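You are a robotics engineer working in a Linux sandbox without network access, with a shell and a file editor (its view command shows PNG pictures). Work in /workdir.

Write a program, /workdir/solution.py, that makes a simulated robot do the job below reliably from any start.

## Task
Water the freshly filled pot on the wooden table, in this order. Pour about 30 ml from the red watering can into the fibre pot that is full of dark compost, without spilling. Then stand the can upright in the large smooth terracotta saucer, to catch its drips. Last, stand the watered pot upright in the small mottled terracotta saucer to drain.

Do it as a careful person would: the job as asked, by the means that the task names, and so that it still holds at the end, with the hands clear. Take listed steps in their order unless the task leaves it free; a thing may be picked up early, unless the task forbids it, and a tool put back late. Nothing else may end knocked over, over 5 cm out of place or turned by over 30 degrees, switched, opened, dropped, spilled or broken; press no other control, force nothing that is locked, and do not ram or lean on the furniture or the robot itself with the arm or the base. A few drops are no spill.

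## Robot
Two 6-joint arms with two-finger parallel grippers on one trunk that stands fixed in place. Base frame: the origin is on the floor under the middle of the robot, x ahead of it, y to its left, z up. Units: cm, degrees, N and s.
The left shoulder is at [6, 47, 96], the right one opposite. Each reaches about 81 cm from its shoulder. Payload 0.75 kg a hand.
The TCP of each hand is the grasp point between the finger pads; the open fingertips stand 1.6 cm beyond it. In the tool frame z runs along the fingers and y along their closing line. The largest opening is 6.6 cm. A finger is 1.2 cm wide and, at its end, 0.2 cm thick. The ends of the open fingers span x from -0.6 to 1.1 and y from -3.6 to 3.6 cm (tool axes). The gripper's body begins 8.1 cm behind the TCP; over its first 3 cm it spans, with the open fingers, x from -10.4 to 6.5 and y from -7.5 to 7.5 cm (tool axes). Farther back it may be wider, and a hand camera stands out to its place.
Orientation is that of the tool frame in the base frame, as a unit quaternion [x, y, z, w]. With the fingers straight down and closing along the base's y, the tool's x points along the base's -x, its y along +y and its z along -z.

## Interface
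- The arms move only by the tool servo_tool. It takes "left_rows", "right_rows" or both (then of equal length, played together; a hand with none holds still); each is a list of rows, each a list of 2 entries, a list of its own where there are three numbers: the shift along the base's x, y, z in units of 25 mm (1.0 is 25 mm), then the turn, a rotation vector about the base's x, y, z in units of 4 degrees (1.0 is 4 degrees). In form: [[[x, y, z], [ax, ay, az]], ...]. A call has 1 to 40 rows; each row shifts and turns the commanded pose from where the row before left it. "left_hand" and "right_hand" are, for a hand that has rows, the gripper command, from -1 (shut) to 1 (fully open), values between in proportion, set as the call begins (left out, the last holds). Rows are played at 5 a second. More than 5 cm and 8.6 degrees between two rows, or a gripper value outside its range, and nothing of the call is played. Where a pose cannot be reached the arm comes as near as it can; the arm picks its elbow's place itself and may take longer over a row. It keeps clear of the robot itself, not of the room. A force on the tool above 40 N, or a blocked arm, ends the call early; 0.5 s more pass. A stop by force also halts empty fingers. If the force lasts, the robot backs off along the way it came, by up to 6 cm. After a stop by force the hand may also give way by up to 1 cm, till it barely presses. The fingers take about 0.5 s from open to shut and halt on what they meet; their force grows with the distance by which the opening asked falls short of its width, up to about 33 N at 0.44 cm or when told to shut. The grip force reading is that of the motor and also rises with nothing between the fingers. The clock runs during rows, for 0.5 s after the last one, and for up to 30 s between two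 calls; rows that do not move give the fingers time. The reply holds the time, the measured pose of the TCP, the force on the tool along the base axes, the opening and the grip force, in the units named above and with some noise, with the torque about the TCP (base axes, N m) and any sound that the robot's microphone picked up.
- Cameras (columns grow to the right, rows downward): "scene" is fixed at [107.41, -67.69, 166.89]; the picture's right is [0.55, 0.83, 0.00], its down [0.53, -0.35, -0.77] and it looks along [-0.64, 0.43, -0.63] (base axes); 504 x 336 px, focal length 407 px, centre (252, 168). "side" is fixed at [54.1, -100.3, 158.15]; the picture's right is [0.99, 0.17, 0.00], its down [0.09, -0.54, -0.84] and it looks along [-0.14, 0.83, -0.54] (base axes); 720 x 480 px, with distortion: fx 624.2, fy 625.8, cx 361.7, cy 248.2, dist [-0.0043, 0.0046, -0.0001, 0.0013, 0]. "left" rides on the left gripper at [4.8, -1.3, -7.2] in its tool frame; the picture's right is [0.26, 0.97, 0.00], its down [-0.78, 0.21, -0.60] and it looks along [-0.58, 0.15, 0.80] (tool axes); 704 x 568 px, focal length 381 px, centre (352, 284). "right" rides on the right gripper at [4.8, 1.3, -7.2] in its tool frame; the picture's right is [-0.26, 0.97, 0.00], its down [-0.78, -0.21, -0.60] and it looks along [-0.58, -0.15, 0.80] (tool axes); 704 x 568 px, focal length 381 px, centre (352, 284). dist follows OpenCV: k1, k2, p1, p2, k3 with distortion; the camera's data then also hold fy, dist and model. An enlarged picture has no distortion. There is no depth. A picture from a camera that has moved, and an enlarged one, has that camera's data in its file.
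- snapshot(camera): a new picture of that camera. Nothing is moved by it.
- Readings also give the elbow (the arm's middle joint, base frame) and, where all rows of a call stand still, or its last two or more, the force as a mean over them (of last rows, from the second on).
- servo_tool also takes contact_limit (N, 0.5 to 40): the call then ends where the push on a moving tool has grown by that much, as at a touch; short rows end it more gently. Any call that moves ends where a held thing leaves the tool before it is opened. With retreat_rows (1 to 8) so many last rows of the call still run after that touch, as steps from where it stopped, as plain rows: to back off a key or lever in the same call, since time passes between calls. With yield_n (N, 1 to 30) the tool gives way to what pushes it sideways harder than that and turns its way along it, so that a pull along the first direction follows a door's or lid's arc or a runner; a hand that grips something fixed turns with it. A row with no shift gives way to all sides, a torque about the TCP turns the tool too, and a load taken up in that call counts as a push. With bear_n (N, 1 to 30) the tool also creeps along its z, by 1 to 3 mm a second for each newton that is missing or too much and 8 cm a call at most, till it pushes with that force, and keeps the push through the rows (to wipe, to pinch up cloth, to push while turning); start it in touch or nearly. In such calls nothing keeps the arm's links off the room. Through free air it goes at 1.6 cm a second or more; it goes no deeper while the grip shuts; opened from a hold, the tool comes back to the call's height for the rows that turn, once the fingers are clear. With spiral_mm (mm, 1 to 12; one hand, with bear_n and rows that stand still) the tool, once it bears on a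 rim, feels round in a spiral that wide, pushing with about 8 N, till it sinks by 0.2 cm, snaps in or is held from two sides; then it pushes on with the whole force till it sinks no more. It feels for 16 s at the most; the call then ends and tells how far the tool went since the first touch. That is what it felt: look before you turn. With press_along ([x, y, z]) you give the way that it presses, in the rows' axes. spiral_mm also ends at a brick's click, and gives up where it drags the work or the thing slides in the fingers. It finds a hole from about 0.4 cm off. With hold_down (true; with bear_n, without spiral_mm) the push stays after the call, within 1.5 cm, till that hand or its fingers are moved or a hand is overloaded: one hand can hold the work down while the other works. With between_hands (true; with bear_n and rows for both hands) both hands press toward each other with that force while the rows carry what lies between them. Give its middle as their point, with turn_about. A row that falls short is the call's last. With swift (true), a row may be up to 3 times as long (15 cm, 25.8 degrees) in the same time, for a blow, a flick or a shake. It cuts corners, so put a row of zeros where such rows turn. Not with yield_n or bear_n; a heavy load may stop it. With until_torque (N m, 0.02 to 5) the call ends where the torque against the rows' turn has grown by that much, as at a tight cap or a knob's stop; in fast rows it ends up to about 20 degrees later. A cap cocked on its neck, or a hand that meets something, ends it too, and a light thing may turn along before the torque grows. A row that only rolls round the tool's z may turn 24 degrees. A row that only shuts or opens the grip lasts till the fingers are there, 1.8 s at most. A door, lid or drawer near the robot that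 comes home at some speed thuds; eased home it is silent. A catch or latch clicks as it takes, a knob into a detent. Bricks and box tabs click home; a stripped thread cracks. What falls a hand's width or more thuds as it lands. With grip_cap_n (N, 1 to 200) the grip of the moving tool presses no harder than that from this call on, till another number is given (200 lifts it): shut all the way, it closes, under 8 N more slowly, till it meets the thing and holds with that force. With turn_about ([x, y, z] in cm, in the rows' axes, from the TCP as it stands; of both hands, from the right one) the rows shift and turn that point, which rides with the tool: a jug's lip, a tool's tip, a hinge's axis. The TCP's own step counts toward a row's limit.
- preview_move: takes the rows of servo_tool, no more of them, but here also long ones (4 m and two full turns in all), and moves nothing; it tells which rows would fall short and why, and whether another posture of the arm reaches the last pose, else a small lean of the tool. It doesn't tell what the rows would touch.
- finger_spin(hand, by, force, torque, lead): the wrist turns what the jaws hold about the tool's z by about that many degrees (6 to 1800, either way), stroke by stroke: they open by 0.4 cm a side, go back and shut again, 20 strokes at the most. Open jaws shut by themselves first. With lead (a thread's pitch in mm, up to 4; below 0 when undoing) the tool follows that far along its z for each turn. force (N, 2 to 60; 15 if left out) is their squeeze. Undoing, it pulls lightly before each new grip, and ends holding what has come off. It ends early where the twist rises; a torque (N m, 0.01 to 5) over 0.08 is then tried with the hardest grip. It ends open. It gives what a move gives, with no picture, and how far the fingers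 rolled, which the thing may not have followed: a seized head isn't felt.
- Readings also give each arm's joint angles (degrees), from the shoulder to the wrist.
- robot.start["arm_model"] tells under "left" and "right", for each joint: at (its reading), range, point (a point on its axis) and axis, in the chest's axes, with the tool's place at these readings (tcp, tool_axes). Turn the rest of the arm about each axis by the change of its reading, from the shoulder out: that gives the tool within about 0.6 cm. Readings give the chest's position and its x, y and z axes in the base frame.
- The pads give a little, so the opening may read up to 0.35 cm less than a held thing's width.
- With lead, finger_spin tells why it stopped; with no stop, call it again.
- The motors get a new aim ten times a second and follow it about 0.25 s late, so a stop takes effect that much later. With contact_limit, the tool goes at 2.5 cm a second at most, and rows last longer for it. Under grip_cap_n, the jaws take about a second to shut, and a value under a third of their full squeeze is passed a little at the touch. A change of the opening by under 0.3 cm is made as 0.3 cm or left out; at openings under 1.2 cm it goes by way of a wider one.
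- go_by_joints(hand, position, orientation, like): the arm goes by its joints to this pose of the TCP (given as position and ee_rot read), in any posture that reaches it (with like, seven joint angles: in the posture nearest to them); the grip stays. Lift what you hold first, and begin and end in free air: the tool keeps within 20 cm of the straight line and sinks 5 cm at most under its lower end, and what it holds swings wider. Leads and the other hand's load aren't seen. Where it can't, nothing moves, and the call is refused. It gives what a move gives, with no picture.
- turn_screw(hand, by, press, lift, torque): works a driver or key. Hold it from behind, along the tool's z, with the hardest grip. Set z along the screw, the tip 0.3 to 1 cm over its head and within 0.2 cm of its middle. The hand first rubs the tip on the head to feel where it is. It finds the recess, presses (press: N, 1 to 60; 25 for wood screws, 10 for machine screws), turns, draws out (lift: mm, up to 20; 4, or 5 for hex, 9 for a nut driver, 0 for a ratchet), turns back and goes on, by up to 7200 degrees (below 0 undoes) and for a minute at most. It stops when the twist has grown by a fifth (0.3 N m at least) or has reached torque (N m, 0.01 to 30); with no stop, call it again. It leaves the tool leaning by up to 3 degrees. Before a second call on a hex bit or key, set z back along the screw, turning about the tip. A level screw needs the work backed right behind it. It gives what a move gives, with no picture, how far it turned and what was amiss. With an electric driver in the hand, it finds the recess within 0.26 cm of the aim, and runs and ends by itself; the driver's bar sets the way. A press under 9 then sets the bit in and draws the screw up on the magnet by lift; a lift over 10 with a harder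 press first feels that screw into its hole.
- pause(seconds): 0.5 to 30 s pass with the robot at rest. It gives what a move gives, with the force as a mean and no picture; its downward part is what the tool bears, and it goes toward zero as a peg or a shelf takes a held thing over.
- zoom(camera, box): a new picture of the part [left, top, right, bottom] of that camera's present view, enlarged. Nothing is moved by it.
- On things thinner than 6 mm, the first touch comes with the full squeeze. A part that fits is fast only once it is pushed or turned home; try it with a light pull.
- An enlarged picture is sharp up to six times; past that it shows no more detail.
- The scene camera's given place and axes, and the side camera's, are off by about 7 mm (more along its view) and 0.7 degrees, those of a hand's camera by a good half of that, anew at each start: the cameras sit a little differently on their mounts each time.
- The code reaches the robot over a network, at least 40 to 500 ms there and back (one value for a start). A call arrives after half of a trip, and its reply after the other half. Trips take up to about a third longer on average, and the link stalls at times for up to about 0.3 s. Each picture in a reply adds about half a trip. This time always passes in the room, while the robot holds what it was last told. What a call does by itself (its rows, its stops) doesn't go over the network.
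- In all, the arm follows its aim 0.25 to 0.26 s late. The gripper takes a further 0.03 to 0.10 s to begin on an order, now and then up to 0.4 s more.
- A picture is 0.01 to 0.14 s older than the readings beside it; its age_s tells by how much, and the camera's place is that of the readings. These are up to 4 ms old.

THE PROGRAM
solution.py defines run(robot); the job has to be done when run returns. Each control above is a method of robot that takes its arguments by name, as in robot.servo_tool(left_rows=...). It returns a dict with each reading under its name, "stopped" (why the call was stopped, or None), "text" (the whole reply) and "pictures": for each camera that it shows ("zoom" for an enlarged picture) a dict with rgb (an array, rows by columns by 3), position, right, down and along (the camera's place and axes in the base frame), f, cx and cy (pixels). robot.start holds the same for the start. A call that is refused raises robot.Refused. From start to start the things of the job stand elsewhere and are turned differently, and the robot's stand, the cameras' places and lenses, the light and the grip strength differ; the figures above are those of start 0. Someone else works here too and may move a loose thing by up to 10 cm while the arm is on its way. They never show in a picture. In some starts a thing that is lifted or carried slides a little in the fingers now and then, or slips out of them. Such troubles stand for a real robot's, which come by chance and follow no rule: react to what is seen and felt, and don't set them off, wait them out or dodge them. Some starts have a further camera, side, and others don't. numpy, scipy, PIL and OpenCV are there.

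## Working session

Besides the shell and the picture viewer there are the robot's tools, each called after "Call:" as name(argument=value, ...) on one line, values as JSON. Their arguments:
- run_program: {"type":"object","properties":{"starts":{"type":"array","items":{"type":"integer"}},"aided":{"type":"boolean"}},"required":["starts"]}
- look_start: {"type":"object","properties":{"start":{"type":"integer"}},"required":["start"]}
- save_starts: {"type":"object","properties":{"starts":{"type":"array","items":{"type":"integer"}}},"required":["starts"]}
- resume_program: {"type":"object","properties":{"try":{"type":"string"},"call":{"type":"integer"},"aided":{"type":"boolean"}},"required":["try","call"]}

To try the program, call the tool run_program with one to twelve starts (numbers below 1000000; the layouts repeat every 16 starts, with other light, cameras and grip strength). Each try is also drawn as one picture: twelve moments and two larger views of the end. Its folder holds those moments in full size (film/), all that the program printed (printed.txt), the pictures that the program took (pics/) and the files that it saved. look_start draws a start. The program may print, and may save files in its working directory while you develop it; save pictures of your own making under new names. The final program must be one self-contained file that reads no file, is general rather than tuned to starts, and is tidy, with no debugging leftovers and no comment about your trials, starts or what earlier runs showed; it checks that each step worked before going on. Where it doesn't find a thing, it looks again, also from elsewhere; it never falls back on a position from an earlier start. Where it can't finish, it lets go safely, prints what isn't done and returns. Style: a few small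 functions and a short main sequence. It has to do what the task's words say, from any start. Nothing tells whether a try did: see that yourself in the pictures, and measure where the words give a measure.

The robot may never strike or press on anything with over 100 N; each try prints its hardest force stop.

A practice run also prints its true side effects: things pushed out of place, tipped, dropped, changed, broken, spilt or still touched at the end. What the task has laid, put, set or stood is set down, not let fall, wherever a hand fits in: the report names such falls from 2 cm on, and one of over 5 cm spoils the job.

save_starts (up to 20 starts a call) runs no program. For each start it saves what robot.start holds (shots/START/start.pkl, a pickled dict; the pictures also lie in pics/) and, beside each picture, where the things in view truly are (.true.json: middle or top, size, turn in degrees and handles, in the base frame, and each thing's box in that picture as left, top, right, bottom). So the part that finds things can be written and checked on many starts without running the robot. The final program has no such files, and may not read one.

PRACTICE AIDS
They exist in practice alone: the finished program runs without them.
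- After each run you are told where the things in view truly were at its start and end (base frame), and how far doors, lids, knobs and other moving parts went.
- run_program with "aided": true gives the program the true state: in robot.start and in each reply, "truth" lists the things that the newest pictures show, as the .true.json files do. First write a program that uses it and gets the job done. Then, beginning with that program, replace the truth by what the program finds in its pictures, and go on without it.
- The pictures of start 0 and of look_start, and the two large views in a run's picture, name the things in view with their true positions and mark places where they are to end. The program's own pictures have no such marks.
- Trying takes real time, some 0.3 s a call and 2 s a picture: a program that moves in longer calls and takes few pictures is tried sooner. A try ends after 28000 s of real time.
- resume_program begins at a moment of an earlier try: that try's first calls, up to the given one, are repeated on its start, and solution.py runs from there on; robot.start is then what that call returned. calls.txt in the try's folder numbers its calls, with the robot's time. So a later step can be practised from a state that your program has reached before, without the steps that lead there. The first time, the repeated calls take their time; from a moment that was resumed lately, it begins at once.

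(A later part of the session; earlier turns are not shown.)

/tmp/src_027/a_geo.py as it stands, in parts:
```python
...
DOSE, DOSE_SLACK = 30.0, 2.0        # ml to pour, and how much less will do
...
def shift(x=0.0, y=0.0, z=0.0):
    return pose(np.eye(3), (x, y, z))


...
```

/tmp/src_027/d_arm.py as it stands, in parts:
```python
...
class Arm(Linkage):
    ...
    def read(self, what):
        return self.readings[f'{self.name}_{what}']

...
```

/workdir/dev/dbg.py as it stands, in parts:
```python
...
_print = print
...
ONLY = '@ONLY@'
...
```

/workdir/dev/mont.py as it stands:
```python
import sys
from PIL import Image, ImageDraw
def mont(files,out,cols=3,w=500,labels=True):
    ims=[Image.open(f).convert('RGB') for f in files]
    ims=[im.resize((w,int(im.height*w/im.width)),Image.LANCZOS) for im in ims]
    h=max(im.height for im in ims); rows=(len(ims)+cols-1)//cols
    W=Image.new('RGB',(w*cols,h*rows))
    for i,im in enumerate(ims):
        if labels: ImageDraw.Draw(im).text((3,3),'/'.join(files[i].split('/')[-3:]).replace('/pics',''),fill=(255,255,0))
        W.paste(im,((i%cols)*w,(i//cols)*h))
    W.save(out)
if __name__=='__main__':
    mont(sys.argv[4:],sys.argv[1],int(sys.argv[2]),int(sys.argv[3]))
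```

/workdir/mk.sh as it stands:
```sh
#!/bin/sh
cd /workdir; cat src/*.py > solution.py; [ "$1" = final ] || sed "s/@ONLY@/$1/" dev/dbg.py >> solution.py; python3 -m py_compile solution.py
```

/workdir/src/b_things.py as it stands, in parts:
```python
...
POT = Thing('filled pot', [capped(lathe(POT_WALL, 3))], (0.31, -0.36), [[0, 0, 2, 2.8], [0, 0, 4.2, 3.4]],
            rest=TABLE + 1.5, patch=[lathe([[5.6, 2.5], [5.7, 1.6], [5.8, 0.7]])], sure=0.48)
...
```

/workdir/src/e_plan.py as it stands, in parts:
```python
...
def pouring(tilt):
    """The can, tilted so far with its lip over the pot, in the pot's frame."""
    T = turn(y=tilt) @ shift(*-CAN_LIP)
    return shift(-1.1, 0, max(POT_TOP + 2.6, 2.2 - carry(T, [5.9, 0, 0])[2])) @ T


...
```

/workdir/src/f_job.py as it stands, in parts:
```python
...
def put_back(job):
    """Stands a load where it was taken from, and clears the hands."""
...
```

```bash
cd /workdir; cat src/f_job.py
```

```text
# ---------------------------------------------------------------- finding things

class Job:
    """The two arms, where the things stand, and how far the work has come."""

    def __init__(self, robot):
        readings = dict(robot.start)
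        self.robot, self.places, self.poured = robot, {}, 0.0
        self.setbacks, self.dice = 0, np.random.default_rng(0)
        self.left, self.right = Arm(robot, 'left', readings), Arm(robot, 'right', readings)
        self.fixed = {camera: View(picture) for camera, picture in robot.start['pictures'].items()
                      if camera not in ('left', 'right')}

    def other(self, arm):
        return self.left if arm is self.right else self.right

    def whim(self):
        """A chance cost, once a step has had setbacks, so that its next plan differs from the last."""
        return self.dice.uniform(0, 0.5 * self.setbacks)


def around(T, cm):
    return [shift(*cm * side * axis) @ T for axis in np.eye(3) for side in (1, -1)]


def refit(view, thing, guess, tilt):
    slack = (2, 2, 2, tilt, tilt, 6)
    return fit(view, thing, fit(view, thing, guess, slack)[0], slack)


def best_near(view, thing, guess, tilt):
    return max((refit(view, thing, T, tilt) for T in [guess] + around(guess, 0.6)), key=lambda match: match[1])


def locate(view, thing, guess, tilt=6):
    """The thing's pose in the view, near the guess or as far from it as it may have been moved.

    tilt: how far the guess may well lean.
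    """
    best, best_score = None, thing.sure
    slid = slide_onto(view, thing, guess, 11, 3)[0]
    for count, T in enumerate([guess, slid] + around(slid, 2) + around(guess, 2)):
        T, score = refit(view, thing, T, tilt)
        score -= 0.03 * min(distance(T, guess), 3)
        if score > best_score:
            best, best_score = T, score
        if count and best_score > thing.sure + 0.12:
            break
    if best is None:
        raise Setback(f'the {thing.name} does not show where it should')
    return best_near(view, thing, best, tilt)[0]


def track(view, thing, last, tilt=6):
    """The same for a thing that has just been seen, and is most likely still there."""
    still, moved = fit(view, thing, last, (0.25, 0.25, 0.25, 0.5, 0.5, 0.5)), best_near(view, thing, last, tilt)
    T, score = still if still[1] > moved[1] - 0.05 else moved
    return T if score > thing.sure and distance(T, last) < 1.5 else locate(view, thing, last, tilt)


def enlarged(job, camera, thing, T):
    """A view of that fixed camera that the thing about fills."""
    view = job.fixed[camera]
    middle, size = carry(T, thing.middle), np.array(view.shape[::-1])
    half = size / size[1] * min(view.f * (0.6 * thing.size[0] + 3) / view.depth(middle), size[1] / 2)
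    centre = np.clip(view.project(middle), half, size - half)
    box = np.clip(np.r_[centre - half, centre + half], 0, np.r_[size, size])
    return View(job.robot.zoom(camera=camera, box=box.tolist())['pictures']['zoom'])


def fixed_matches(job, thing):
    """The poses and scores of what looks most like the thing to the fixed cameras."""
    slack, found = (3, 3, 0.3, 0.7, 0.7, 20), []
    for camera in job.fixed:
        view = View(job.robot.snapshot(camera=camera)['pictures'][camera])
        found += [(*fit(view, thing, T, slack), camera) for T in guesses(view, thing)]
    found.sort(key=lambda match: -match[1])
    return [fit(enlarged(job, camera, thing, T), thing, T, slack) for T, _, camera in found[:2]]


def hand_matches(job, thing, spot):
    """The same as seen from above the spot by the nearer free hand, which is then parked again."""
    arm = min((job.left, job.right), key=lambda arm: (arm.hold is not None, abs(arm.shoulder[1] - spot[1])))
    try:
        watch(job, arm, oval(18, 18, TABLE) + [*spot, 0], shift(*spot, TABLE + 15), (-0.3, 0, 1), 0.3)
    except Setback:
        return []
    view = arm.look()
    travel(job, arm, arm.parked)
    return [fit(view, thing, T, (3, 3, 2, 5, 5, 20)) for T in guesses(view, thing)]


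def find(job, thing):
    """Looks for the thing, from elsewhere if need be, and notes where it stands.

    One that has been seen and is now hidden keeps its place: a hand's camera checks that before anything touches it.
    """
    last = job.places.get(thing)
    for spot in [None] + (SURVEY if last is None else [last[:2, 3]] * 2):
        matches = fixed_matches(job, thing) if spot is None else hand_matches(job, thing, spot)
        T, score = max(matches, key=lambda match: match[1], default=(None, 0))
        if score > thing.sure + 0.08:
            job.places[thing] = shift(*T[:2, 3], thing.rest) @ turn(z=heading(T) if thing is CAN else 0)
            break
    if thing not in job.places:
        raise Setback(f'the {thing.name} was not found')
    return job.places[thing]


# ---------------------------------------------------------------- handling things

def travel(job, arm, goal):
    if abs(goal - arm.aim).max() > 1:
        for q in plan_travel(job, arm, goal):
            arm.jump(q)


def watch(job, arm, points, frame, direction, spread, sweep=()):
    """Brings the free arm's camera to a view of the points, clear of the other arm's coming postures."""
    other = job.other(arm)
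    keep_off = np.vstack([other.bulk(q) for q in [other.aim, *sweep[::2]]])
    for q in plan_view(job, arm, points, frame, direction, spread, keep_off):
        with contextlib.suppress(Setback):
            return travel(job, arm, q)
    raise Setback(f'the {arm.name} camera has no view of the work')


def load_pose(arm):
    if not arm.holds():
        raise Setback(f'the {arm.grip.thing.name} is not in the hand')
    return arm.pose() @ arm.hold


def close_in(arm, place, grasp):
    """Takes the open hand to the grasp, with a look at each halt; gives the thing's pose by the arm's readings."""
    thing = arm.grip.thing
    seen = locate(arm.look(), thing, place)
    for back, _ in APPROACH[1:] + APPROACH[-1:]:
        if distance(seen, place) > 7:
            break
        if back < 0:
            arm.fingers(arm.grip.opening)
        arm.move(seen @ grasp @ shift(z=-back))
        seen = track(arm.look(), thing, seen)
        off = distance(arm.pose(), seen @ grasp @ shift(z=-back))
        if off > 1.5 + 0.3 * back:
            break
        if back < 0 and off < 0.6:
            return seen
    raise Setback(f'the {thing.name} has moved')


def pick(job, arm, grip):
    """Takes the thing and lifts it."""
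    thing = grip.thing
    place = find(job, thing)
    travel(job, job.other(arm), job.other(arm).parked)
    grasp, q = plan_grasp(job, arm, grip)
    travel(job, arm, q)
    arm.grip = grip
    seen = close_in(arm, place, grasp)
    arm.fingers(-1, grip_cap_n=grip.force)
    arm.hold, arm.origin = inv(arm.pose()) @ seen, seen
    arm.bias = inv(shift(*seen[:2, 3], thing.rest) @ turn(z=heading(seen))) @ seen
    arm.play(arm.line(arm.aim, [shift(z=0.2) @ load_pose(arm)], arm.hold) * 4, weight_share=1)
    arm.move(shift(z=grip.lift) @ seen, arm.hold)
    load_pose(arm)


def let_go(arm):
    """Opens the hand and draws it back from the thing."""
    arm.hold = None
    arm.fingers(arm.grip.opening, grip_cap_n=200)
    arm.grip = None
    arm.play(arm.line(arm.aim, drawn_back(arm.tool(arm.aim)), step=1.2))
    arm.fingers(1)


def set_down(arm, seat):
    """Lowers the load onto the seat, lets that take its weight, and lets go."""
    arm.play(arm.line(arm.aim, [shift(z=-0.25) @ seat], arm.hold, step=0.25))
    arm.play([arm.aim] * 6, weight_share=0)
    let_go(arm)


def misreading(job, arm):
    """What takes the arm's readings to the room: by the fixed cameras for the can, else by how the load stood."""
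    believed, seen = load_pose(arm), []
    for camera in job.fixed if arm.grip.thing is CAN else ():
        with contextlib.suppress(Setback):
            seen.append(locate(enlarged(job, camera, CAN, believed), CAN, believed))
    if not seen:
        return believed @ inv(arm.bias) @ inv(believed)
    return stepped(seen[0], *np.divide(step_between(seen[0], seen[-1]), 2)) @ inv(believed)


class Sighting:
    """Repeated looks from one place at an arm's load and at the thing that it is brought to.

    load, seen and up: the load, the target and the vertical as the watching camera has them;
    offset: what takes the arm's readings to these.
    """

    def __init__(self, job, watcher, arm, target):
        self.watcher, self.arm, self.target = watcher, arm, target
        self.offset = to_room = misreading(job, arm)
        self.see_load(locate)
        room = self.offset @ inv(to_room)
        self.up, self.seen = room[:3, 2], room @ job.places[target]
        self.see_target(locate)

    def see_load(self, search):
        arm, self.view = self.arm, self.watcher.look()
        if self.watcher is arm:
            arm.hold = pot_in_fingers(self.view, arm.pose(), arm.hold)
            self.load = load_pose(arm)
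            self.view.hidden |= grown(self.view.cover(POT.grids, self.load), 9)
        else:
            self.load = search(self.view, arm.grip.thing, self.offset @ load_pose(arm))
        self.offset = self.load @ inv(load_pose(arm))

    def see_target(self, search):
        self.seen = search(self.view, self.target, stood_up(self.seen, self.up), tilt=1.5)

    def look(self):
        self.see_load(track)
        self.see_target(track)

    def aim(self):
        """The target's frame, turned as the load is, where the arm has to take it to be."""
        return inv(self.offset) @ stood_up(pose(self.load[:3, :3], self.seen[:3, 3]), self.up)


def bring(job, arm, goal):
    """Moves the load a short way to the goal, provided that the other arm is not in the way."""
    if distance(goal, load_pose(arm)) > 11 or clearance(job, arm, arm.line(arm.aim, [goal], arm.hold), [POT]) < 1:
        raise Setback(f'the {arm.grip.thing.name} cannot be brought to its place')
    arm.move(goal, arm.hold, step=0.8)


# ---------------------------------------------------------------- the steps

def line_up(job, sighting, tilt):
    """Brings the can to rest at this tilt with its lip over the pot."""
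    for _ in range(6):
        goal, can = sighting.aim() @ pouring(tilt), load_pose(job.right)
        off = distance(goal @ shift(*CAN_LIP), can @ shift(*CAN_LIP))
        if off < 0.6 and np.linalg.norm(step_between(goal, can)[1]) < 2:
            return
        bring(job, job.right, shift(z=0.8 if off > 2 else 0) @ goal)
        sighting.look()
    raise Setback('the spout does not come to rest over the pot')


def steady_volume(sighting):
    """The ml in the can, from looks that agree."""
    volumes = []
    while len(volumes) < 2 or len(volumes) < 5 and abs(volumes[-1] - volumes[-2]) > 1.2:
        sighting.look()
        volumes.append(water_volume(sighting.view, sighting.load, sighting.up))
    return np.median(volumes)


def burst(arm, pot, rest, tilt, seconds):
    """Tilts the can from rest, holds it there and tilts it back, all in one call."""
    tilts = [*np.linspace(rest, tilt, 7), *[tilt] * round(seconds * 5), *np.linspace(tilt, rest, 6)[1:]]
    path = [arm.line(arm.aim, [pot @ pouring(angle)], arm.hold)[-1] for angle in tilts]
    arm.play(path + path[-1:] * 3)


def dose(job, sighting):
    """Pours in bursts, reading the waterline after each, till the pot has had its share."""
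    head, rate = 1.0, 6.0
    rest = tilt_for(water_volume(sighting.view, sighting.load, sighting.up), 0) - 6
    line_up(job, sighting, rest)
    volume = steady_volume(sighting)
    for _ in range(15):
        if job.poured > DOSE - DOSE_SLACK or head > 2.5:
            break
        line_up(job, sighting, rest)
        seconds = np.clip(min(DOSE - job.poured, 13) / rate - 0.4, 0, 3)
        before, expected = job.poured, rate * (seconds + 0.4)
        job.poured += expected
        burst(job.right, sighting.aim(), rest, tilt_for(volume, head), seconds)
        left = steady_volume(sighting)
        flowed, volume = volume - left, left
        job.poured = before + flowed
        if flowed < 0.3 * expected:
            head += 0.3
        elif flowed > 4:
            rate = flowed / (seconds + 0.4)
    if job.poured < DOSE - DOSE_SLACK:
        raise Setback('the water does not flow')


def survey(job):
    for thing in (CAN, POT, LARGE_SAUCER, SMALL_SAUCER):
        find(job, thing)


def water_pot(job):
    arm, watcher = job.right, job.left
    if job.poured > DOSE - DOSE_SLACK:
        return
    if arm.hold is None:
        pick(job, arm, CAN_GRIP)
    find(job, POT)
    _, pot, path = plan_pour(job, arm, arm.aim, arm.hold)
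    arm.play(path)
    arm.move(pot @ shift(z=2) @ pouring(POUR_TILTS[0]) @ arm.bias, arm.hold)
    resting = pot @ pouring(POUR_TILTS[1])
    points = np.vstack([carry(resting, [*oval(3.7, 2.6, CAN_MOUTH, 8), CAN_LIP, [9, 0, 5.6], [0, 4, 1], [0, -4, 1]]),
                        carry(pot, oval(3, 3, POT_TOP, 4))])
    sweep = arm.line(arm.aim, [pot @ pouring(tilt) @ arm.bias for tilt in POUR_TILTS], arm.hold)
    watch(job, watcher, points, resting @ shift(z=CAN_MOUTH), (0.08, 0.53, 1), (0.1, 0.03, 0), sweep)
    sighting = Sighting(job, watcher, arm, POT)
    line_up(job, sighting, POUR_TILTS[0])
    with contextlib.suppress(Setback):
        watcher.move(sighting.offset @ sighting.aim() @ inv(pot) @ watcher.tool(watcher.aim))
    dose(job, Sighting(job, watcher, arm, POT))
    withdraw(job)


def floor(saucer):
    return shift(z=SAUCER_FLOOR * saucer.size[2])


def carry_to(job, arm, grip, saucer, short):
    """Carries the thing to the saucer; gives its pose when stood there, and the arm's postures yet to come."""
    if arm.hold is None:
        pick(job, arm, grip)
    seat, path, sweep = plan_seat(job, arm, (find(job, saucer) @ floor(saucer))[:3, 3], short)
    arm.play(path)
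    return seat, sweep


def stand(job, sighting):
    """Sets the load down in the sighted saucer and sees that it stands there."""
    thing, saucer = sighting.arm.grip.thing, sighting.target
    seat = sighting.aim() @ floor(saucer)
    set_down(sighting.arm, seat)
    job.places[thing] = job.places[saucer] @ floor(saucer) @ turn(z=heading(seat))
    view = sighting.watcher.look()
    ground = track(view, saucer, sighting.seen, tilt=1.5) @ floor(saucer)
    stands = inv(ground) @ track(view, thing, sighting.offset @ seat)
    if lean(stands) > 8 or np.linalg.norm(stands[:3, 3]) > 2.8:
        raise Setback(f'the {thing.name} does not stand well in the {saucer.name}')
    withdraw(job)


def stand_can(job):
    """The can fits its saucer closely, so the other hand watches it all the way down."""
    arm, watcher, saucer = job.right, job.left, LARGE_SAUCER
    seat, sweep = carry_to(job, arm, CAN_GRIP, saucer, 0)
    ahead = unit(watcher.shoulder - seat[:3, 3]) @ seat[:3, 0]
    points = np.vstack([carry(seat, CAN.balls[:, :3]), carry(job.places[saucer], saucer.balls[:, :3])])
    watch(job, watcher, points, seat @ shift(z=4), (0.6 * ahead, 0.8, 0.9), (0.2, 0.05, 0.2), sweep)
    sighting, height = Sighting(job, watcher, arm, saucer), 3.5
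    for _ in range(7):
        seat = sighting.aim() @ floor(saucer)
        off = np.linalg.norm((inv(seat) @ load_pose(arm))[:2, 3])
        if height == 1 and off < 0.35:
            return stand(job, sighting)
        height = 1 if off < 0.7 else 3.5
        bring(job, arm, seat @ shift(z=height))
        sighting.look()
    raise Setback(f'the {CAN.name} does not come to rest over the {saucer.name}')


def stand_pot(job):
    """The fingers hide the pot from the other hand, so its own hand sights the saucer past it."""
    arm, saucer = job.left, SMALL_SAUCER
    carry_to(job, arm, POT_GRIP, saucer, 6 + (0, -1.5, 1.5)[job.setbacks % 3])
    sighting = Sighting(job, arm, arm, saucer)
    bring(job, arm, hovering(arm, sighting.aim() @ floor(saucer), 6.5))
    sighting.look()
    bring(job, arm, sighting.aim() @ floor(saucer) @ shift(z=2.5))
    stand(job, sighting)


def withdraw(job):
    """Brings a load upright and clear of the table, and the free hands out of the way."""
    job.left.call(job.robot.pause, seconds=0.5)
    for arm in (job.left, job.right):
        if arm.holds():
            T = arm.tool(arm.aim) @ arm.hold
            level = shift(*T[:2, 3], arm.grip.thing.rest + arm.grip.lift) @ turn(z=heading(T)) @ arm.bias
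            arm.move(level, arm.hold)
        elif arm.grip:
            let_go(arm)
    for arm in (job.left, job.right):
        if arm.hold is None:
            travel(job, arm, arm.parked)


def go_back(job):
    """Withdraws, and brings a load back over the place it was taken from, where it hides nothing."""
    withdraw(job)
    for arm in (job.left, job.right):
        if arm.holds():
            centre = job.places[POT if arm.grip.thing is CAN else CAN][:3, 3]
            over = shift(z=arm.grip.lift) @ arm.origin
            arm.play(arm.line(arm.aim, arc(load_pose(arm), over, centre), arm.hold))
            arm.move(over, arm.hold)


def put_back(job):
    """Stands a load where it was taken from, and clears the hands."""
    go_back(job)
    for arm in (job.left, job.right):
        if arm.holds():
            set_down(arm, arm.origin)
    withdraw(job)


def attempt(job, step):
    """Tries the step a few times; tells why it failed, or None."""
    for job.setbacks in range(6):
        try:
            return step(job)
        except Setback as setback:
            trouble = setback
            print(f'Setback: {trouble}.')
            with contextlib.suppress(Setback):
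                go_back(job)
    return trouble


def run(robot):
    job = Job(robot)
    steps = [('finding the things', survey),
             ('watering the pot', water_pot),
             ('standing the can in the large saucer', stand_can),
             ('standing the pot in the small saucer', stand_pot)]
    for number, (_, step) in enumerate(steps):
        trouble = attempt(job, step)
        if trouble:
            attempt(job, put_back)
            print(f'Not done, as {trouble}: ' + ', '.join(name for name, _ in steps[number:]) + '.')
            return
    print(f'Done: {job.poured:.0f} ml poured, and the can and the pot stand in their saucers.')
```

```bash
cd /workdir; cat dev/dbg.py; ls runs/030_start131 | head -80; cat runs/030_start131/log.txt | tail -50; cat runs/030_start131/printed.txt | tail
```

```text
# ---- development logging
import pickle, time, traceback
np.set_printoptions(suppress=True, linewidth=200, precision=2)
_N = [0]; _J = []
_print = print
def print(*a, **k):
    with open('log.txt', 'a') as f: _print(*a, file=f)
    if str(a[0]).startswith(('Setback', 'Done', 'Not done')): _print(_now(), *a)
def _show(T): return f"{T[:3,3].round(2)} ypr {Rotation.from_matrix(T[:3,:3]).as_euler('ZYX',degrees=True).round(1)}"
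def _now(): return '%6.1f' % _J[-1].left.readings['time'] if _J else ''
def _wrap(name, after, owner=None):
    f = getattr(owner, name) if owner else globals()[name]
    def g(*a, **k):
        try: r = f(*a, **k)
        except Setback as e:
            if name not in ('line',): print(_now(), name, 'FAILS', e)
            raise
        t = after(r, *a, **k)
        if t: print(_now(), name, t)
        return r
    setattr(owner, name, g) if owner else globals().__setitem__(name, g)
_wrap('__init__', lambda r, job, robot: _J.append(job), Job)
_last = {}
_fit = fit
def fit(view, thing, guess, slack):
    T, sc = _fit(view, thing, guess, slack)
    if sc >= max(_last.setdefault('all', []), default=0): _last.update(T=T, sc=sc)
    _last['all'].append(round(float(sc), 2)); return T, sc
_V = View.__init__
def _vinit(self, picture):
    _V(self, picture); self.n = _N[0]; _N[0] += 1
    self.raw = picture
View.__init__ = _vinit
_LOG = []; _DEPTH = [0]
def _logged(_f, tag):
  def g(view, thing, guess, *a, **k):
    if not _DEPTH[0]: _last['all'] = []
    _DEPTH[0] += 1
    try:
        _last['T'] = _f(view, thing, guess, *a, **k); return _last['T']
    finally:
      _DEPTH[0] -= 1
      if not _DEPTH[0]:
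        T = _last.get('T', guess); print(_now(), f'  see#{view.n} {thing.name[:7]}', _show(T), '%.2f/%d' % (_fit(view, thing, T, (.01,) * 6)[1], len(_last['all'])), 'off %.1f d %.0f' % (distance(T, guess), view.depth(T[:3, 3])), tag)
        _LOG.append((view.n, thing.name, guess, T, view.eye)); pickle.dump(_LOG, open('log.pkl', 'wb'))
        if not hasattr(view, 'im'):
            view.im = np.array(view.raw['rgb'])[..., ::-1].copy()
            cv2.imwrite(f'v{view.n:03d}_raw.png', view.im); cv2.imwrite(f'v{view.n:03d}_hid.png', np.uint8(view.hidden) * 255); pickle.dump({k: v for k, v in view.raw.items() if k != 'rgb'}, open(f'v{view.n:03d}.pkl', 'wb'))
        try:
            for where, layer in contours(view, thing, T):
                X, o = where(T); u, n = on_picture(view, X, o); d, ok = edge_offsets(layer, u, n, 3)
                for p, good in zip(u, ok & (abs(d) < 1.5)): cv2.circle(view.im, tuple(int(c) for c in np.clip(p - .5, -99, 999).round()), 1, (255, 255, 0) if good else (255, 0, 255), -1)
        except Exception: pass
        cv2.imwrite(f'v{view.n:03d}.jpg', view.im)
  return g
locate = _logged(locate, 'L'); track = _logged(track, 'T')
_wrap('pot_in_fingers', lambda r, view, tool, hold: f'{_show(r @ inv(hold))} lean {lean(r, -UP):.0f}')
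_find = find
def find(job, thing):
    _last['all'] = []; r = _find(job, thing); print(_now(), 'find', thing.name, r[:2, 3], '%.0f' % heading(r), _last['all']); return r
_wrap('plan_grasp', lambda r, job, arm, grip: f'{_show(r[0])} q {r[1].round()}')
_wrap('plan_seat', lambda r, *a: f'{_show(r[0])} q {r[1][-1].round()}')
_wrap('watch', lambda r, job, arm, pts, frame, *a: f'{arm.aim.round()} eye {carry(inv(frame), (arm.pose() @ arm.camera)[:3, 3]).round()}')
_wrap('pick', lambda r, job, arm, grip: f"width {arm.read('grip_width')} force {arm.read('grasp_force')} tool in thing {_show(inv(arm.hold))} bias {_show(arm.bias)} mount {arm.mount_error} {arm.mount_score:.2f}")
_wrap('misreading', lambda r, job, arm: f'{_show(inv(load_pose(arm)) @ r @ load_pose(arm))} bias {_show(inv(arm.bias))}')
def _wv(r, view, can, up):
    e = carry(inv(can), view.eye) - [0, 0, 11.1]; X = waterline(view, can); h = X @ (up @ can[:3, :3]); k = abs(h - np.median(h)) < .25
    return f'V {r:.1f} tilt {lean(can, up):.1f} lat {np.degrees(np.arctan2(e[1], e[2])):.0f} fwd {np.degrees(np.arctan2(e[0], e[2])):.0f} n {k.sum()}/{len(X)} x {X[k,0].min():.1f}..{X[k,0].max():.1f} slope {np.degrees(np.polyfit(X[k,0], h[k], 1)[0]):.1f}'
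_wrap('water_volume', _wv)
_wrap('steady_volume', lambda r, s: f'{r:.1f} lip {carry(inv(s.aim()) @ load_pose(s.arm), CAN_LIP)}')
_wrap('burst', lambda r, arm, pot, rest, tilt, sec: f'rest {rest:.1f} tilt {tilt:.1f} s {sec:.2f} poured~ {_J[-1].poured:.1f}')
_wrap('bring', lambda r, job, arm, goal: f'err {np.concatenate(step_between(goal, load_pose(arm)))} width {arm.read("grip_width")}')
_wrap('set_down', lambda r, arm, seat: _show(seat))
_wrap('aim', lambda r, s, *a: None if s.target is POT else 'load in target ' + _show(inv(r) @ load_pose(s.arm)), Sighting)
_play = Arm.play
def _plog(self, path, *a, **k):
    try: _play(self, path, *a, **k)
    finally:
        with open('arm.txt', 'a') as f: _print(_now(), self.name[0], len(path), 'q', self.aim.round(1), 'e', self.aim - self.joints(), 'way', self.way.astype(int), 'trim', self.trim, 'xyz', (self.pose() - self.tool(self.aim))[:3, 3], 'fk', (self.pose() - self.tool(self.joints()))[:3, 3], 'w', self.read('grip_width'), 'F', self.read('force'), k, file=f)
Arm.play = _plog
ONLY = '@ONLY@'
if 'noside' in ONLY:
    _init = Job.__init__
    def _noside(job, robot): _init(job, robot); job.fixed.pop('side', None)
    Job.__init__ = _noside
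if 'blind' in ONLY:
    def fixed_matches(job, thing): return []
if 'pot' in ONLY:
    def water_pot(job): pass
    def stand_can(job): pass
if 'miss' in ONLY:
    _pouring = pouring
    def pouring(tilt):
        key = tuple(np.round((_J[-1].places[POT][:2, 3] - [48.7, 0.4]) / 5).astype(int).tolist())
        return shift(*{(2, 1): (-12, 0), (0, 2): (0, 6.5), (1, 1): (0, 0), (1, 0): (1.5, 0), (2, 2): (-3, 0)}.get(key, (0, 0))) @ _pouring(tilt)
    _B = [0]
    def burst(arm, pot, rest, tilt, seconds):
        tilts = [*np.linspace(rest, tilt, 7), *[tilt] * 3]
        arm.play([arm.line(arm.aim, [pot @ pouring(angle)], arm.hold)[-1] for angle in tilts])
        job = _J[-1]; _B[0] += 1
        for cam in ('left', 'side'):
            if cam == 'left': im = job.robot.snapshot(camera=cam)['pictures'][cam]['rgb']
            else: im = enlarged(job, cam, SMALL_SAUCER, job.places[POT] @ shift(z=5)).raw['rgb']
            cv2.imwrite(f'stream{_B[0]}_{cam}.png', np.array(im)[..., ::-1])
        path = [arm.line(arm.aim, [pot @ pouring(angle)], arm.hold)[-1] for angle in np.linspace(tilt, rest, 6)[1:]]
        arm.play(path + path[-1:] * 3); print(_now(), 'burst', tilt)
    def stand_can(job): put_back(job)
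    def stand_pot(job): pass
if 'moved' in ONLY:
    _find2 = find; _MV = collections.Counter()
    def find(job, thing):
        r = _find2(job, thing); _MV[thing] += 1
        if _MV[thing] == 2 or thing is POT and job.poured > 20 and not _MV['late']:
            _MV['late'] += thing is POT and job.poured > 20
            g = np.random.default_rng(int(abs(r[0, 3]) * 1000) + _N[0]); a, d = g.uniform(0, 6.28), g.uniform(3, 10)
            job.places[thing] = shift(d * np.cos(a), d * np.sin(a)) @ r; _print(_now(), 'fake move', thing.name, '%.1f %.1f' % (-d * np.cos(a), -d * np.sin(a))); print(_now(), 'fake move', thing.name)
        return job.places[thing]
_run = run
def run(robot):
    t = time.process_time()
    try: _run(robot)
    except Exception: traceback.print_exc(file=__import__('sys').stdout)
    print(_now(), 'cpu %.0f' % (time.process_time() - t), 'views', _N[0])
arm.txt
calls.txt
film
film.png
log.pkl
log.txt
pics
printed.txt
solution.py
stream1_left.png
stream1_side.png
stream2_left.png
stream2_side.png
stream3_left.png
stream3_side.png
stream4_left.png
stream4_side.png
stream5_left.png
stream5_side.png
v024.jpg
v024.pkl
v024_hid.png
v024_raw.png
v025.jpg
v025.pkl
v025_hid.png
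v025_raw.png
v026.jpg
v026.pkl
v026_hid.png
v026_raw.png
v027.jpg
v027.pkl
v027_hid.png
v027_raw.png
v032.jpg
v032.pkl
v032_hid.png
v032_raw.png
v033.jpg
v033.pkl
v033_hid.png
v033_raw.png
v034.jpg
v034.pkl
v034_hid.png
v034_raw.png
v035.jpg
v035.pkl
v035_hid.png
v035_raw.png
v036.jpg
v036.pkl
v036_hid.png
v036_raw.png
v037.jpg
v037.pkl
v037_hid.png
v037_raw.png
v038.jpg
v038.pkl
v038_hid.png
v038_raw.png
v039.jpg
v039.pkl
v039_hid.png
v039_raw.png
v040.jpg
v040.pkl
v040_hid.png
v040_raw.png
v041.jpg
v041.pkl
v041_hid.png
v041_raw.png
v042.jpg
v042.pkl
v042_hid.png
v042_raw.png
v043.jpg
  86.9   see#45 waterin [24.85 -0.4  91.07] ypr [11.  23.6  1. ] 0.94/15 off 0.1 d 37 T
  86.9   see#45 filled  [58.64  5.93 87.39] ypr [-1.6 -0.9  1. ] 0.89/15 off 0.0 d 42 T
  86.9 water_volume V 261.5 tilt 24.7 lat 27 fwd -1 n 99/99 x -3.4..2.8 slope -0.2
  86.9   see#46 waterin [24.81 -0.43 91.02] ypr [11.  23.6  1. ] 0.96/15 off 0.1 d 37 T
  86.9   see#46 filled  [58.63  5.94 87.39] ypr [-1.6 -0.9  1. ] 0.88/15 off 0.0 d 42 T
  86.9 water_volume V 262.5 tilt 24.7 lat 27 fwd -1 n 98/98 x -3.4..2.8 slope -0.1
  86.9 steady_volume 262.5 lip [-13.19   0.03   9.82]
 104.7 burst 33.3694573607558
 104.7   see#48 waterin [25.22 -0.33 91.53] ypr [10.8 23.2  1.3] 0.92/15 off 0.3 d 37 T
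 104.7   see#48 filled  [58.64  5.94 87.41] ypr [-1.6 -0.9  1. ] 0.84/15 off 0.0 d 42 T
 104.7 water_volume V 262.1 tilt 24.4 lat 28 fwd -1 n 99/99 x -3.4..2.9 slope 0.0
 104.7   see#49 waterin [25.21 -0.32 91.55] ypr [10.8 23.2  1.3] 0.91/15 off 0.0 d 37 T
 104.7   see#49 filled  [58.64  5.97 87.42] ypr [-1.6 -0.8  1. ] 0.85/15 off 0.0 d 42 T
 104.7 water_volume V 261.6 tilt 24.3 lat 28 fwd -1 n 99/99 x -3.4..2.9 slope 0.0
 104.7 steady_volume 261.9 lip [-12.83  -0.18  10.47]
 114.6 burst 34.262749164344825
 114.6   see#51 waterin [25.02 -0.18 91.4 ] ypr [10.8 23.6  1.3] 0.91/15 off 0.1 d 37 T
 114.6   see#51 filled  [58.61  5.92 87.5 ] ypr [-1.6 -0.8  0.9] 0.86/15 off 0.1 d 42 T
 114.6 water_volume V 253.1 tilt 24.8 lat 27 fwd -2 n 100/100 x -3.3..3.0 slope -0.2
 114.6   see#52 waterin [25.   -0.19 91.39] ypr [10.8 23.6  1.3] 0.91/15 off 0.0 d 37 T
 114.6   see#52 filled  [58.63  5.92 87.48] ypr [-1.6 -0.8  0.9] 0.86/15 off 0.0 d 43 T
 114.6 water_volume V 253.5 tilt 24.8 lat 27 fwd -2 n 99/99 x -3.3..3.0 slope -0.0
 114.6 steady_volume 253.3 lip [-12.95  -0.01  10.08]
 124.5 burst 34.570598510065295
 124.5   see#54 waterin [25.   -0.15 91.42] ypr [10.7 23.5  1.2] 0.90/15 off 0.1 d 37 T
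 124.5   see#54 filled  [58.65  5.96 87.42] ypr [-1.6 -0.9  1. ] 0.85/15 off 0.1 d 43 T
 124.5 water_volume V 242.4 tilt 24.6 lat 27 fwd -2 n 100/100 x -3.3..3.0 slope -0.1
 124.5   see#55 waterin [24.97 -0.16 91.43] ypr [10.7 23.5  1.2] 0.90/15 off 0.0 d 37 T
 124.5   see#55 filled  [58.66  5.96 87.42] ypr [-1.6 -0.9  0.9] 0.84/15 off 0.0 d 43 T
 124.5 water_volume V 243.2 tilt 24.6 lat 27 fwd -2 n 100/100 x -3.3..3.1 slope -0.2
 124.5 steady_volume 242.8 lip [-13.02  -0.02  10.25]
 134.8 burst 34.938825864768624
 134.8   see#57 waterin [24.98 -0.04 91.43] ypr [10.7 23.5  1.1] 0.90/15 off 0.0 d 37 T
 134.8   see#57 filled  [58.68  5.92 87.36] ypr [-1.6 -0.8  1. ] 0.89/15 off 0.1 d 43 T
 134.8 water_volume V 234.7 tilt 24.6 lat 27 fwd -2 n 99/99 x -3.3..3.1 slope -0.2
 134.8   see#58 waterin [24.95 -0.07 91.44] ypr [10.6 23.5  1.1] 0.91/15 off 0.0 d 37 T
 134.8   see#58 filled  [58.68  5.91 87.32] ypr [-1.6 -0.8  1. ] 0.84/15 off 0.0 d 43 T
 134.8 water_volume V 234.4 tilt 24.7 lat 27 fwd -2 n 99/99 x -3.3..3.1 slope -0.4
 134.8 steady_volume 234.5 lip [-13.03   0.14  10.32]
 145.9 burst 35.236378773466775
 145.9   see#60 waterin [25.06 -0.07 91.41] ypr [10.7 23.6  1.3] 0.90/15 off 0.1 d 37 T
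 145.9   see#60 filled  [58.71  5.91 87.35] ypr [-1.6 -0.8  1. ] 0.84/15 off 0.0 d 43 T
 145.9 water_volume V 224.7 tilt 24.7 lat 27 fwd -2 n 98/98 x -3.2..3.2 slope -0.0
 145.9   see#61 waterin [25.03 -0.1  91.38] ypr [10.7 23.6  1.3] 0.90/15 off 0.0 d 37 T
 145.9   see#61 filled  [58.68  5.94 87.38] ypr [-1.6 -0.8  1. ] 0.86/15 off 0.1 d 43 T
 145.9 water_volume V 225.4 tilt 24.7 lat 27 fwd -2 n 98/98 x -3.2..3.1 slope -0.1
 145.9 steady_volume 225.0 lip [-12.96   0.04  10.18]
 183.9 set_down [ 61.53 -23.05  85.09] ypr [-93.1  -0.2  -0.4]
Done: 37 ml poured, and the can and the pot stand in their saucers.
 192.9 cpu 54 views 62
 192.9 Done: 37 ml poured, and the can and the pot stand in their saucers.
```

```bash
cd /workdir; python3 dev/mont.py my/a.png 3 520 runs/030_start131/stream{2,3,4}_left.png runs/030_start131/stream{2,3,4}_side.png runs/030_start123/stream{2,3,4}_side.png; python3 dev/mont.py my/b.png 3 520 runs/030_start132/stream{2,3,4}_side.png runs/030_start128/stream{2,3,4}_side.png runs/030_start146/stream{2,3,4}_side.png; grep -E "burst|steady" runs/030_start1{23,28,32,46}/log.txt
```

```text
runs/030_start123/log.txt:  89.0 steady_volume 259.7 lip [-1.18  6.25 10.72]
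runs/030_start123/log.txt: 102.9 burst 33.46505838100751
runs/030_start123/log.txt: 102.9 steady_volume 250.9 lip [-1.27  6.5  10.03]
runs/030_start123/log.txt: 115.3 burst 33.78403929094103
runs/030_start123/log.txt: 115.3 steady_volume 250.0 lip [-1.11  6.25 10.08]
runs/030_start123/log.txt: 127.4 burst 34.68446467600222
runs/030_start123/log.txt: 127.4 steady_volume 236.2 lip [-1.18  6.32 10.23]
runs/030_start123/log.txt: 141.6 burst 35.17661512298751
runs/030_start123/log.txt: 141.6 steady_volume 222.7 lip [-1.23  6.49 10.1 ]
runs/030_start128/log.txt:  66.1 steady_volume 258.4 lip [-4.15 -0.12 10.18]
runs/030_start128/log.txt:  79.8 burst 33.5093987354486
runs/030_start128/log.txt:  79.8 steady_volume 256.8 lip [-3.94  0.27 10.32]
runs/030_start128/log.txt:  89.4 burst 34.43865602658193
runs/030_start128/log.txt:  89.4 steady_volume 252.5 lip [-4.11 -0.02 10.47]
runs/030_start128/log.txt: 100.2 burst 34.59889717540036
runs/030_start128/log.txt: 100.2 steady_volume 245.4 lip [-4.13  0.07 10.47]
runs/030_start128/log.txt: 108.9 burst 34.85082582569195
runs/030_start128/log.txt: 108.9 steady_volume 239.8 lip [-4.16  0.07 10.45]
runs/030_start128/log.txt: 118.1 burst 35.04559180012937
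runs/030_start128/log.txt: 118.1 steady_volume 232.7 lip [-4.13  0.01 10.39]
runs/030_start128/log.txt: 130.4 burst 35.30419539284489
runs/030_start128/log.txt: 130.4 steady_volume 225.5 lip [-4.02  0.02 10.28]
runs/030_start132/log.txt:  83.3 steady_volume 267.0 lip [-1.21 -0.08 10.37]
runs/030_start132/log.txt:  94.9 burst 33.21010797573805
runs/030_start132/log.txt:  94.9 steady_volume 265.7 lip [-1.1  -0.25 10.61]
runs/030_start132/log.txt: 103.6 burst 34.12880999524955
runs/030_start132/log.txt: 103.6 steady_volume 263.5 lip [-1.07  0.   10.33]
runs/030_start132/log.txt: 112.2 burst 35.0827079102269
runs/030_start132/log.txt: 112.2 steady_volume 257.9 lip [-1.06 -0.2  10.32]
runs/030_start132/log.txt: 124.0 burst 35.27858846950251
runs/030_start132/log.txt: 124.0 steady_volume 250.0 lip [-1.   -0.01 10.56]
runs/030_start132/log.txt: 133.6 burst 35.558587825574655
runs/030_start132/log.txt: 133.6 steady_volume 243.6 lip [-1.12  0.08 10.38]
runs/030_start132/log.txt: 142.6 burst 35.78916835039044
runs/030_start132/log.txt: 142.6 steady_volume 237.0 lip [-1.09 -0.05 10.31]
runs/030_start146/log.txt: 105.4 steady_volume 260.7 lip [ 0.25  0.16 10.09]
runs/030_start146/log.txt: 119.7 burst 33.42889560621089
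runs/030_start146/log.txt: 119.7 steady_volume 263.2 lip [ 0.49  0.09 10.32]
runs/030_start146/log.txt: 133.1 burst 34.21506384757599
runs/030_start146/log.txt: 133.1 steady_volume 252.0 lip [ 0.42  0.06 10.15]
runs/030_start146/log.txt: 146.3 burst 34.61479061125775
runs/030_start146/log.txt: 146.3 steady_volume 242.1 lip [ 0.22 -0.06  9.84]
runs/030_start146/log.txt: 160.8 burst 34.96460780242485
runs/030_start146/log.txt: 160.8 steady_volume 230.8 lip [0.45 0.06 9.85]
```

View /workdir/my/a.png

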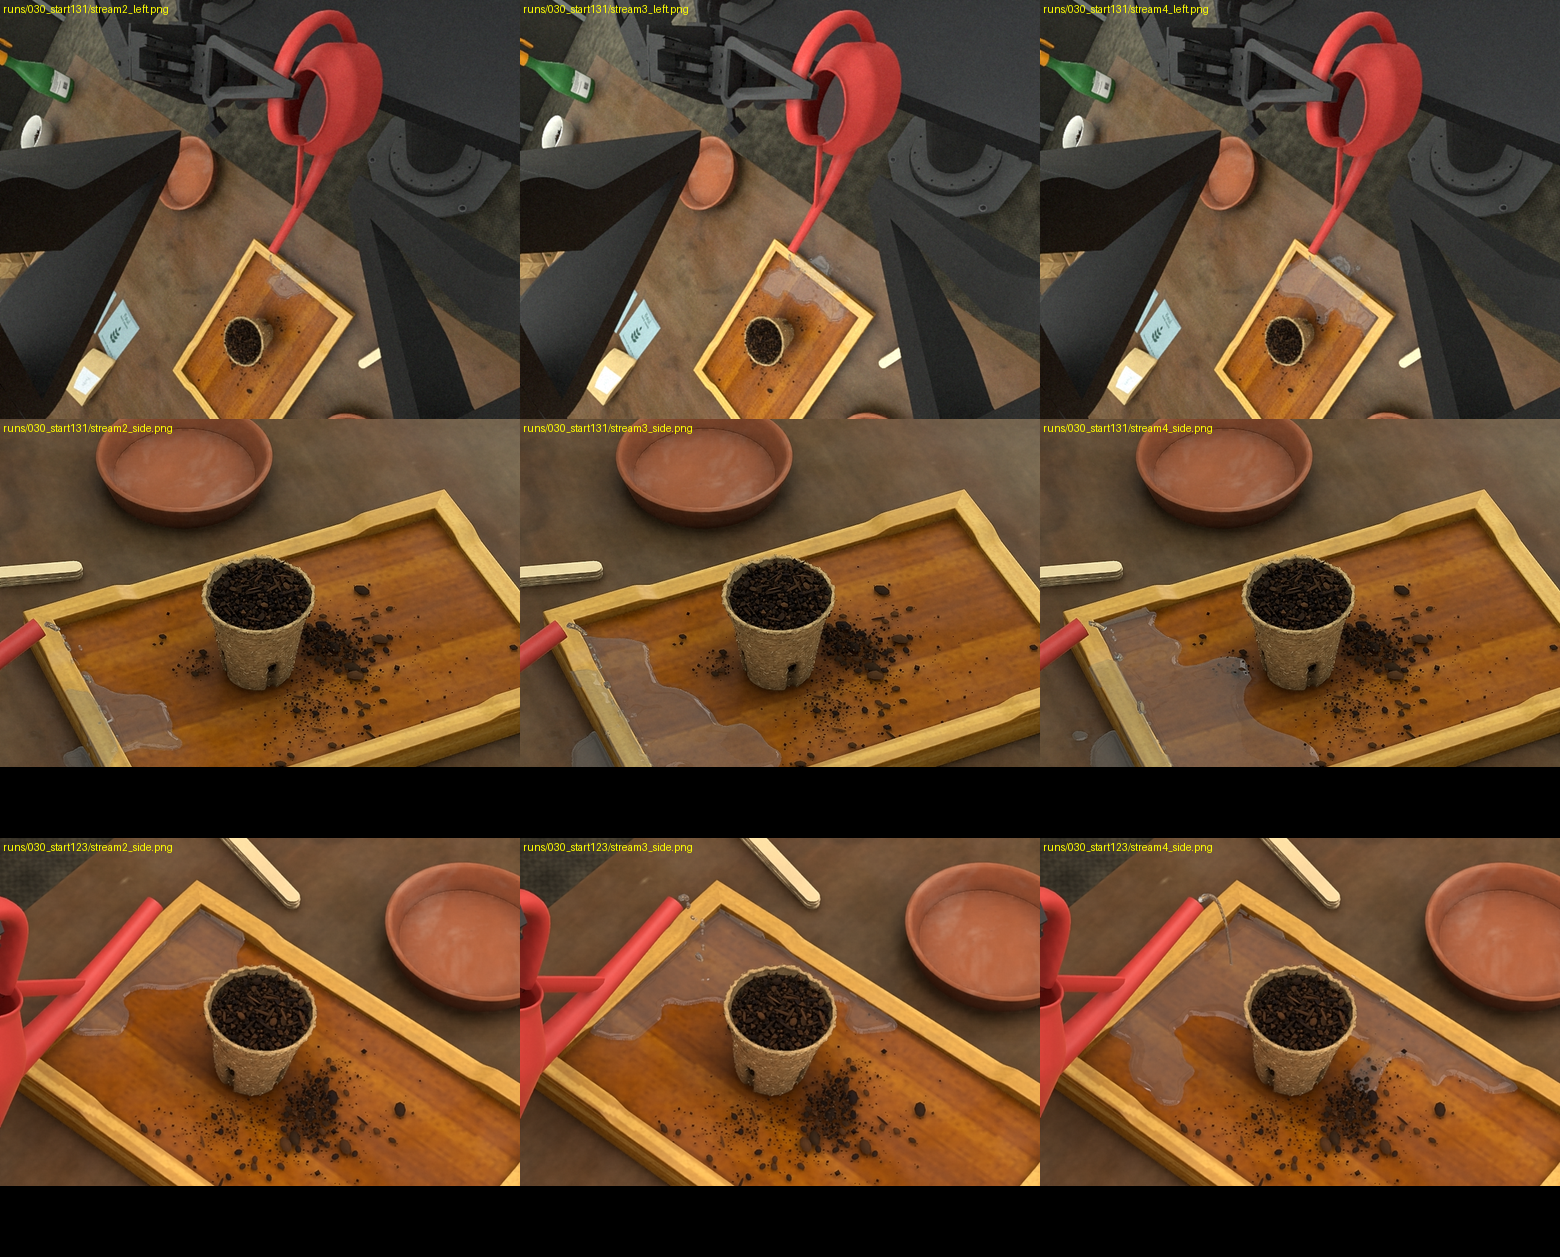

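View /workdir/my/b.png

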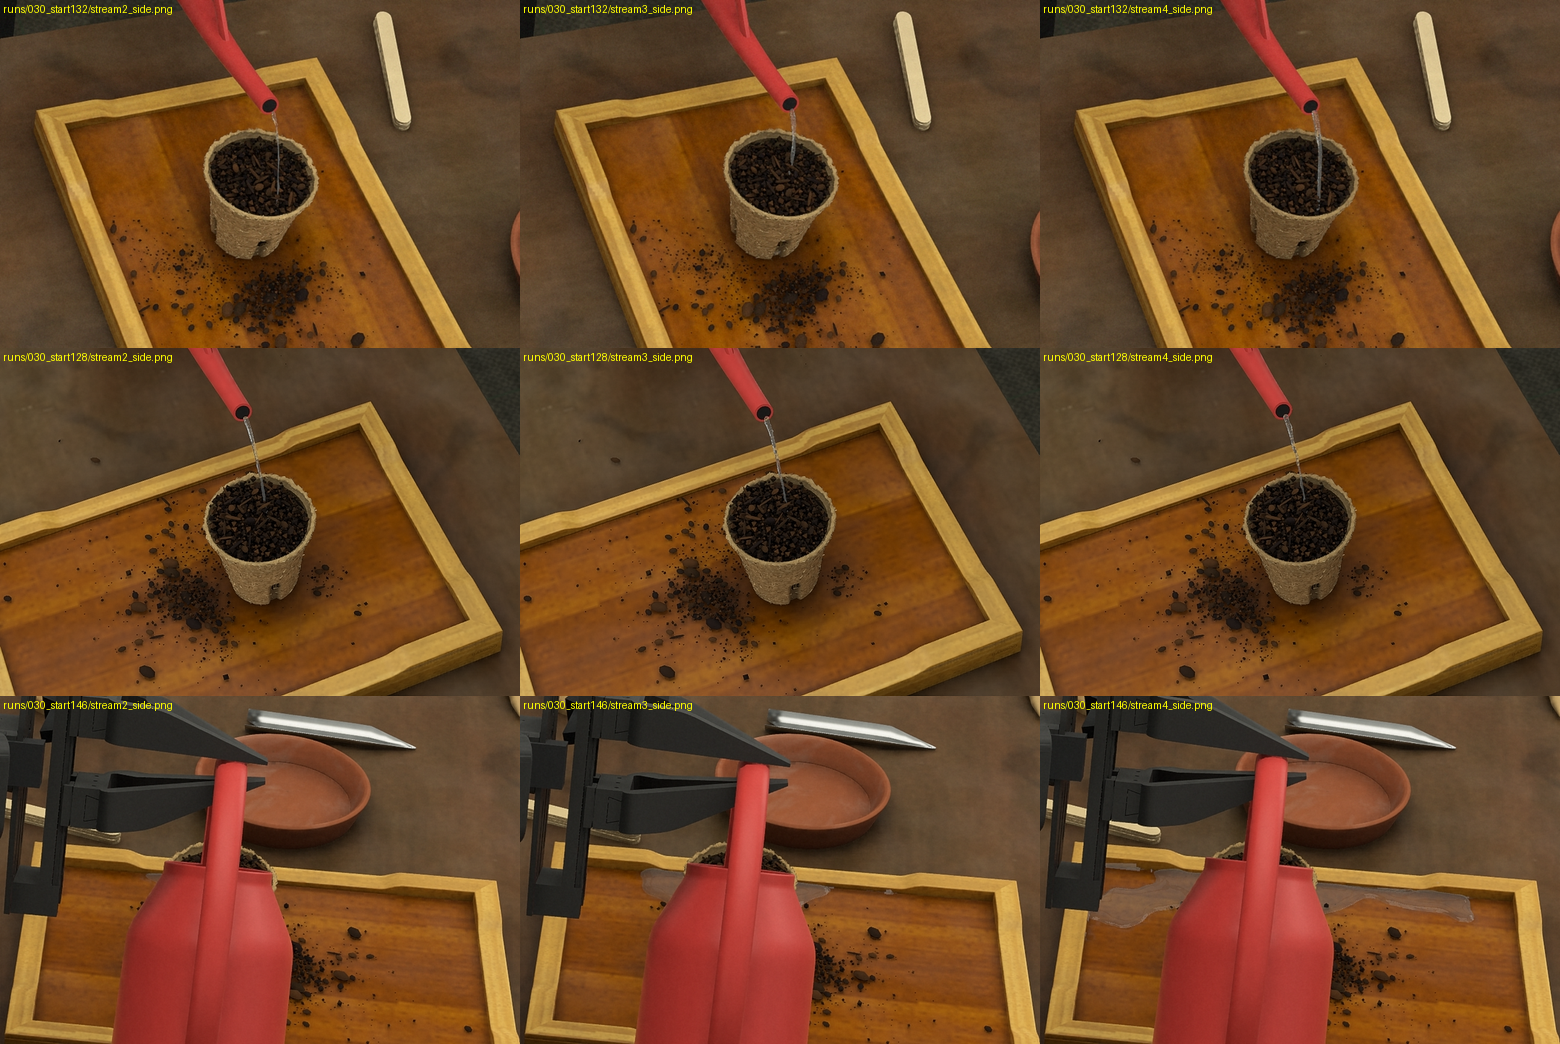

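```bash
cd /workdir; cat shots/0/pics/*side.true.json 2>/dev/null | head -60 || ls shots/0; sed -i 's/return shift(-1.1, 0, max(POT_TOP/return shift(-2.4, 0, max(POT_TOP/' src/e_plan.py
python3 - <<'E'
import re
s=open('dev/dbg.py').read()
s=s.replace("if 'moved' in ONLY:", """if 'cal' in ONLY:
    _pouring = pouring; _wp = water_pot
    def pouring(tilt): return shift(0, 7) @ _pouring(tilt)
    def water_pot(job):
        key = tuple(np.round((job.places[POT][:2, 3] - [48.7, 0.4]) / 5).astype(int).tolist())
        globals()['DOSE'] = {(0, 2): 75, (2, 1): 150, (1, 1): 24, (1, 0): 50, (2, 2): 110}.get(key, 40); _print('dose', DOSE)
        _wp(job)
    def stand_can(job): put_back(job)
    def stand_pot(job): pass
if 'moved' in ONLY:""")
open('dev/dbg.py','w').write(s)
E
./mk.sh cal
```

```text
{"time_s": 0.0, "things": [{"name": "small watering can", "centre": [66.8, -15.3, 93.3], "size": [25.2, 8.2, 16.6], "yaw": -114.0, "tilt": 0, "foot_top_z": [85.0, 101.6], "handles": [[64.5, -20.4, 100.9]], "box": [475, 241, 553, 380]}, {"name": "filled fibre pot", "centre": [58.7, 10.4, 89.5], "size": [6.2, 6.2, 5.9], "yaw": 136.0, "tilt": 0, "foot_top_z": [86.5, 92.4], "box": [455, 217, 488, 255]}, {"name": "plant saucer", "centre": [46.1, -28.2, 86.4], "size": [15.0, 15.0, 2.8], "yaw": -178.0, "tilt": 0, "foot_top_z": [85.0, 87.8], "box": [337, 338, 431, 413]}, {"name": "plant saucer", "centre": [58.6, 27.7, 86.0], "size": [11.2, 11.2, 2.1], "yaw": -180.0, "tilt": 0, "foot_top_z": [85.0, 87.1], "box": [445, 195, 494, 223]}, {"name": "plant mister", "centre": [50.0, -83.0, 96.2], "size": [9.9, 5.2, 22.5], "yaw": 30.0, "tilt": 0, "foot_top_z": [85.0, 107.5]}, {"name": "wooden plant label", "centre": [47.9, 24.6, 85.7], "size": [9.1, 1.0, 0.2], "yaw": 165.0, "tilt": 0, "foot_top_z":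 [85.6, 85.8], "box": [402, 210, 441, 220]}, {"name": "wooden plant label", "centre": [48.0, 24.6, 85.5], "size": [9.1, 1.0, 0.2], "yaw": 165.0, "tilt": 0, "foot_top_z": [85.4, 85.6], "box": [402, 212, 441, 221]}, {"name": "wooden plant label", "centre": [47.9, 24.6, 85.3], "size": [9.1, 1.0, 0.2], "yaw": 165.0, "tilt": 0, "foot_top_z": [85.2, 85.4], "box": [402, 212, 441, 222]}, {"name": "wooden plant label", "centre": [47.9, 24.6, 85.1], "size": [9.1, 1.0, 0.2], "yaw": 166.0, "tilt": 0, "foot_top_z": [85.0, 85.2], "box": [402, 213, 441, 222]}, {"name": "bamboo tray", "centre": [61.6, 10.4, 86.1], "size": [18.6, 27.9, 2.3], "yaw": 92.0, "tilt": 0, "foot_top_z": [85.0, 87.3], "box": [412, 221, 558, 290]}, {"name": "wooden pot tamper", "centre": [47.0, 40.0, 88.3], "size": [4.8, 4.8, 6.6], "yaw": 90.0, "tilt": 0, "foot_top_z": [85.0, 91.6], "box": [413, 161, 433, 191]}]}
```

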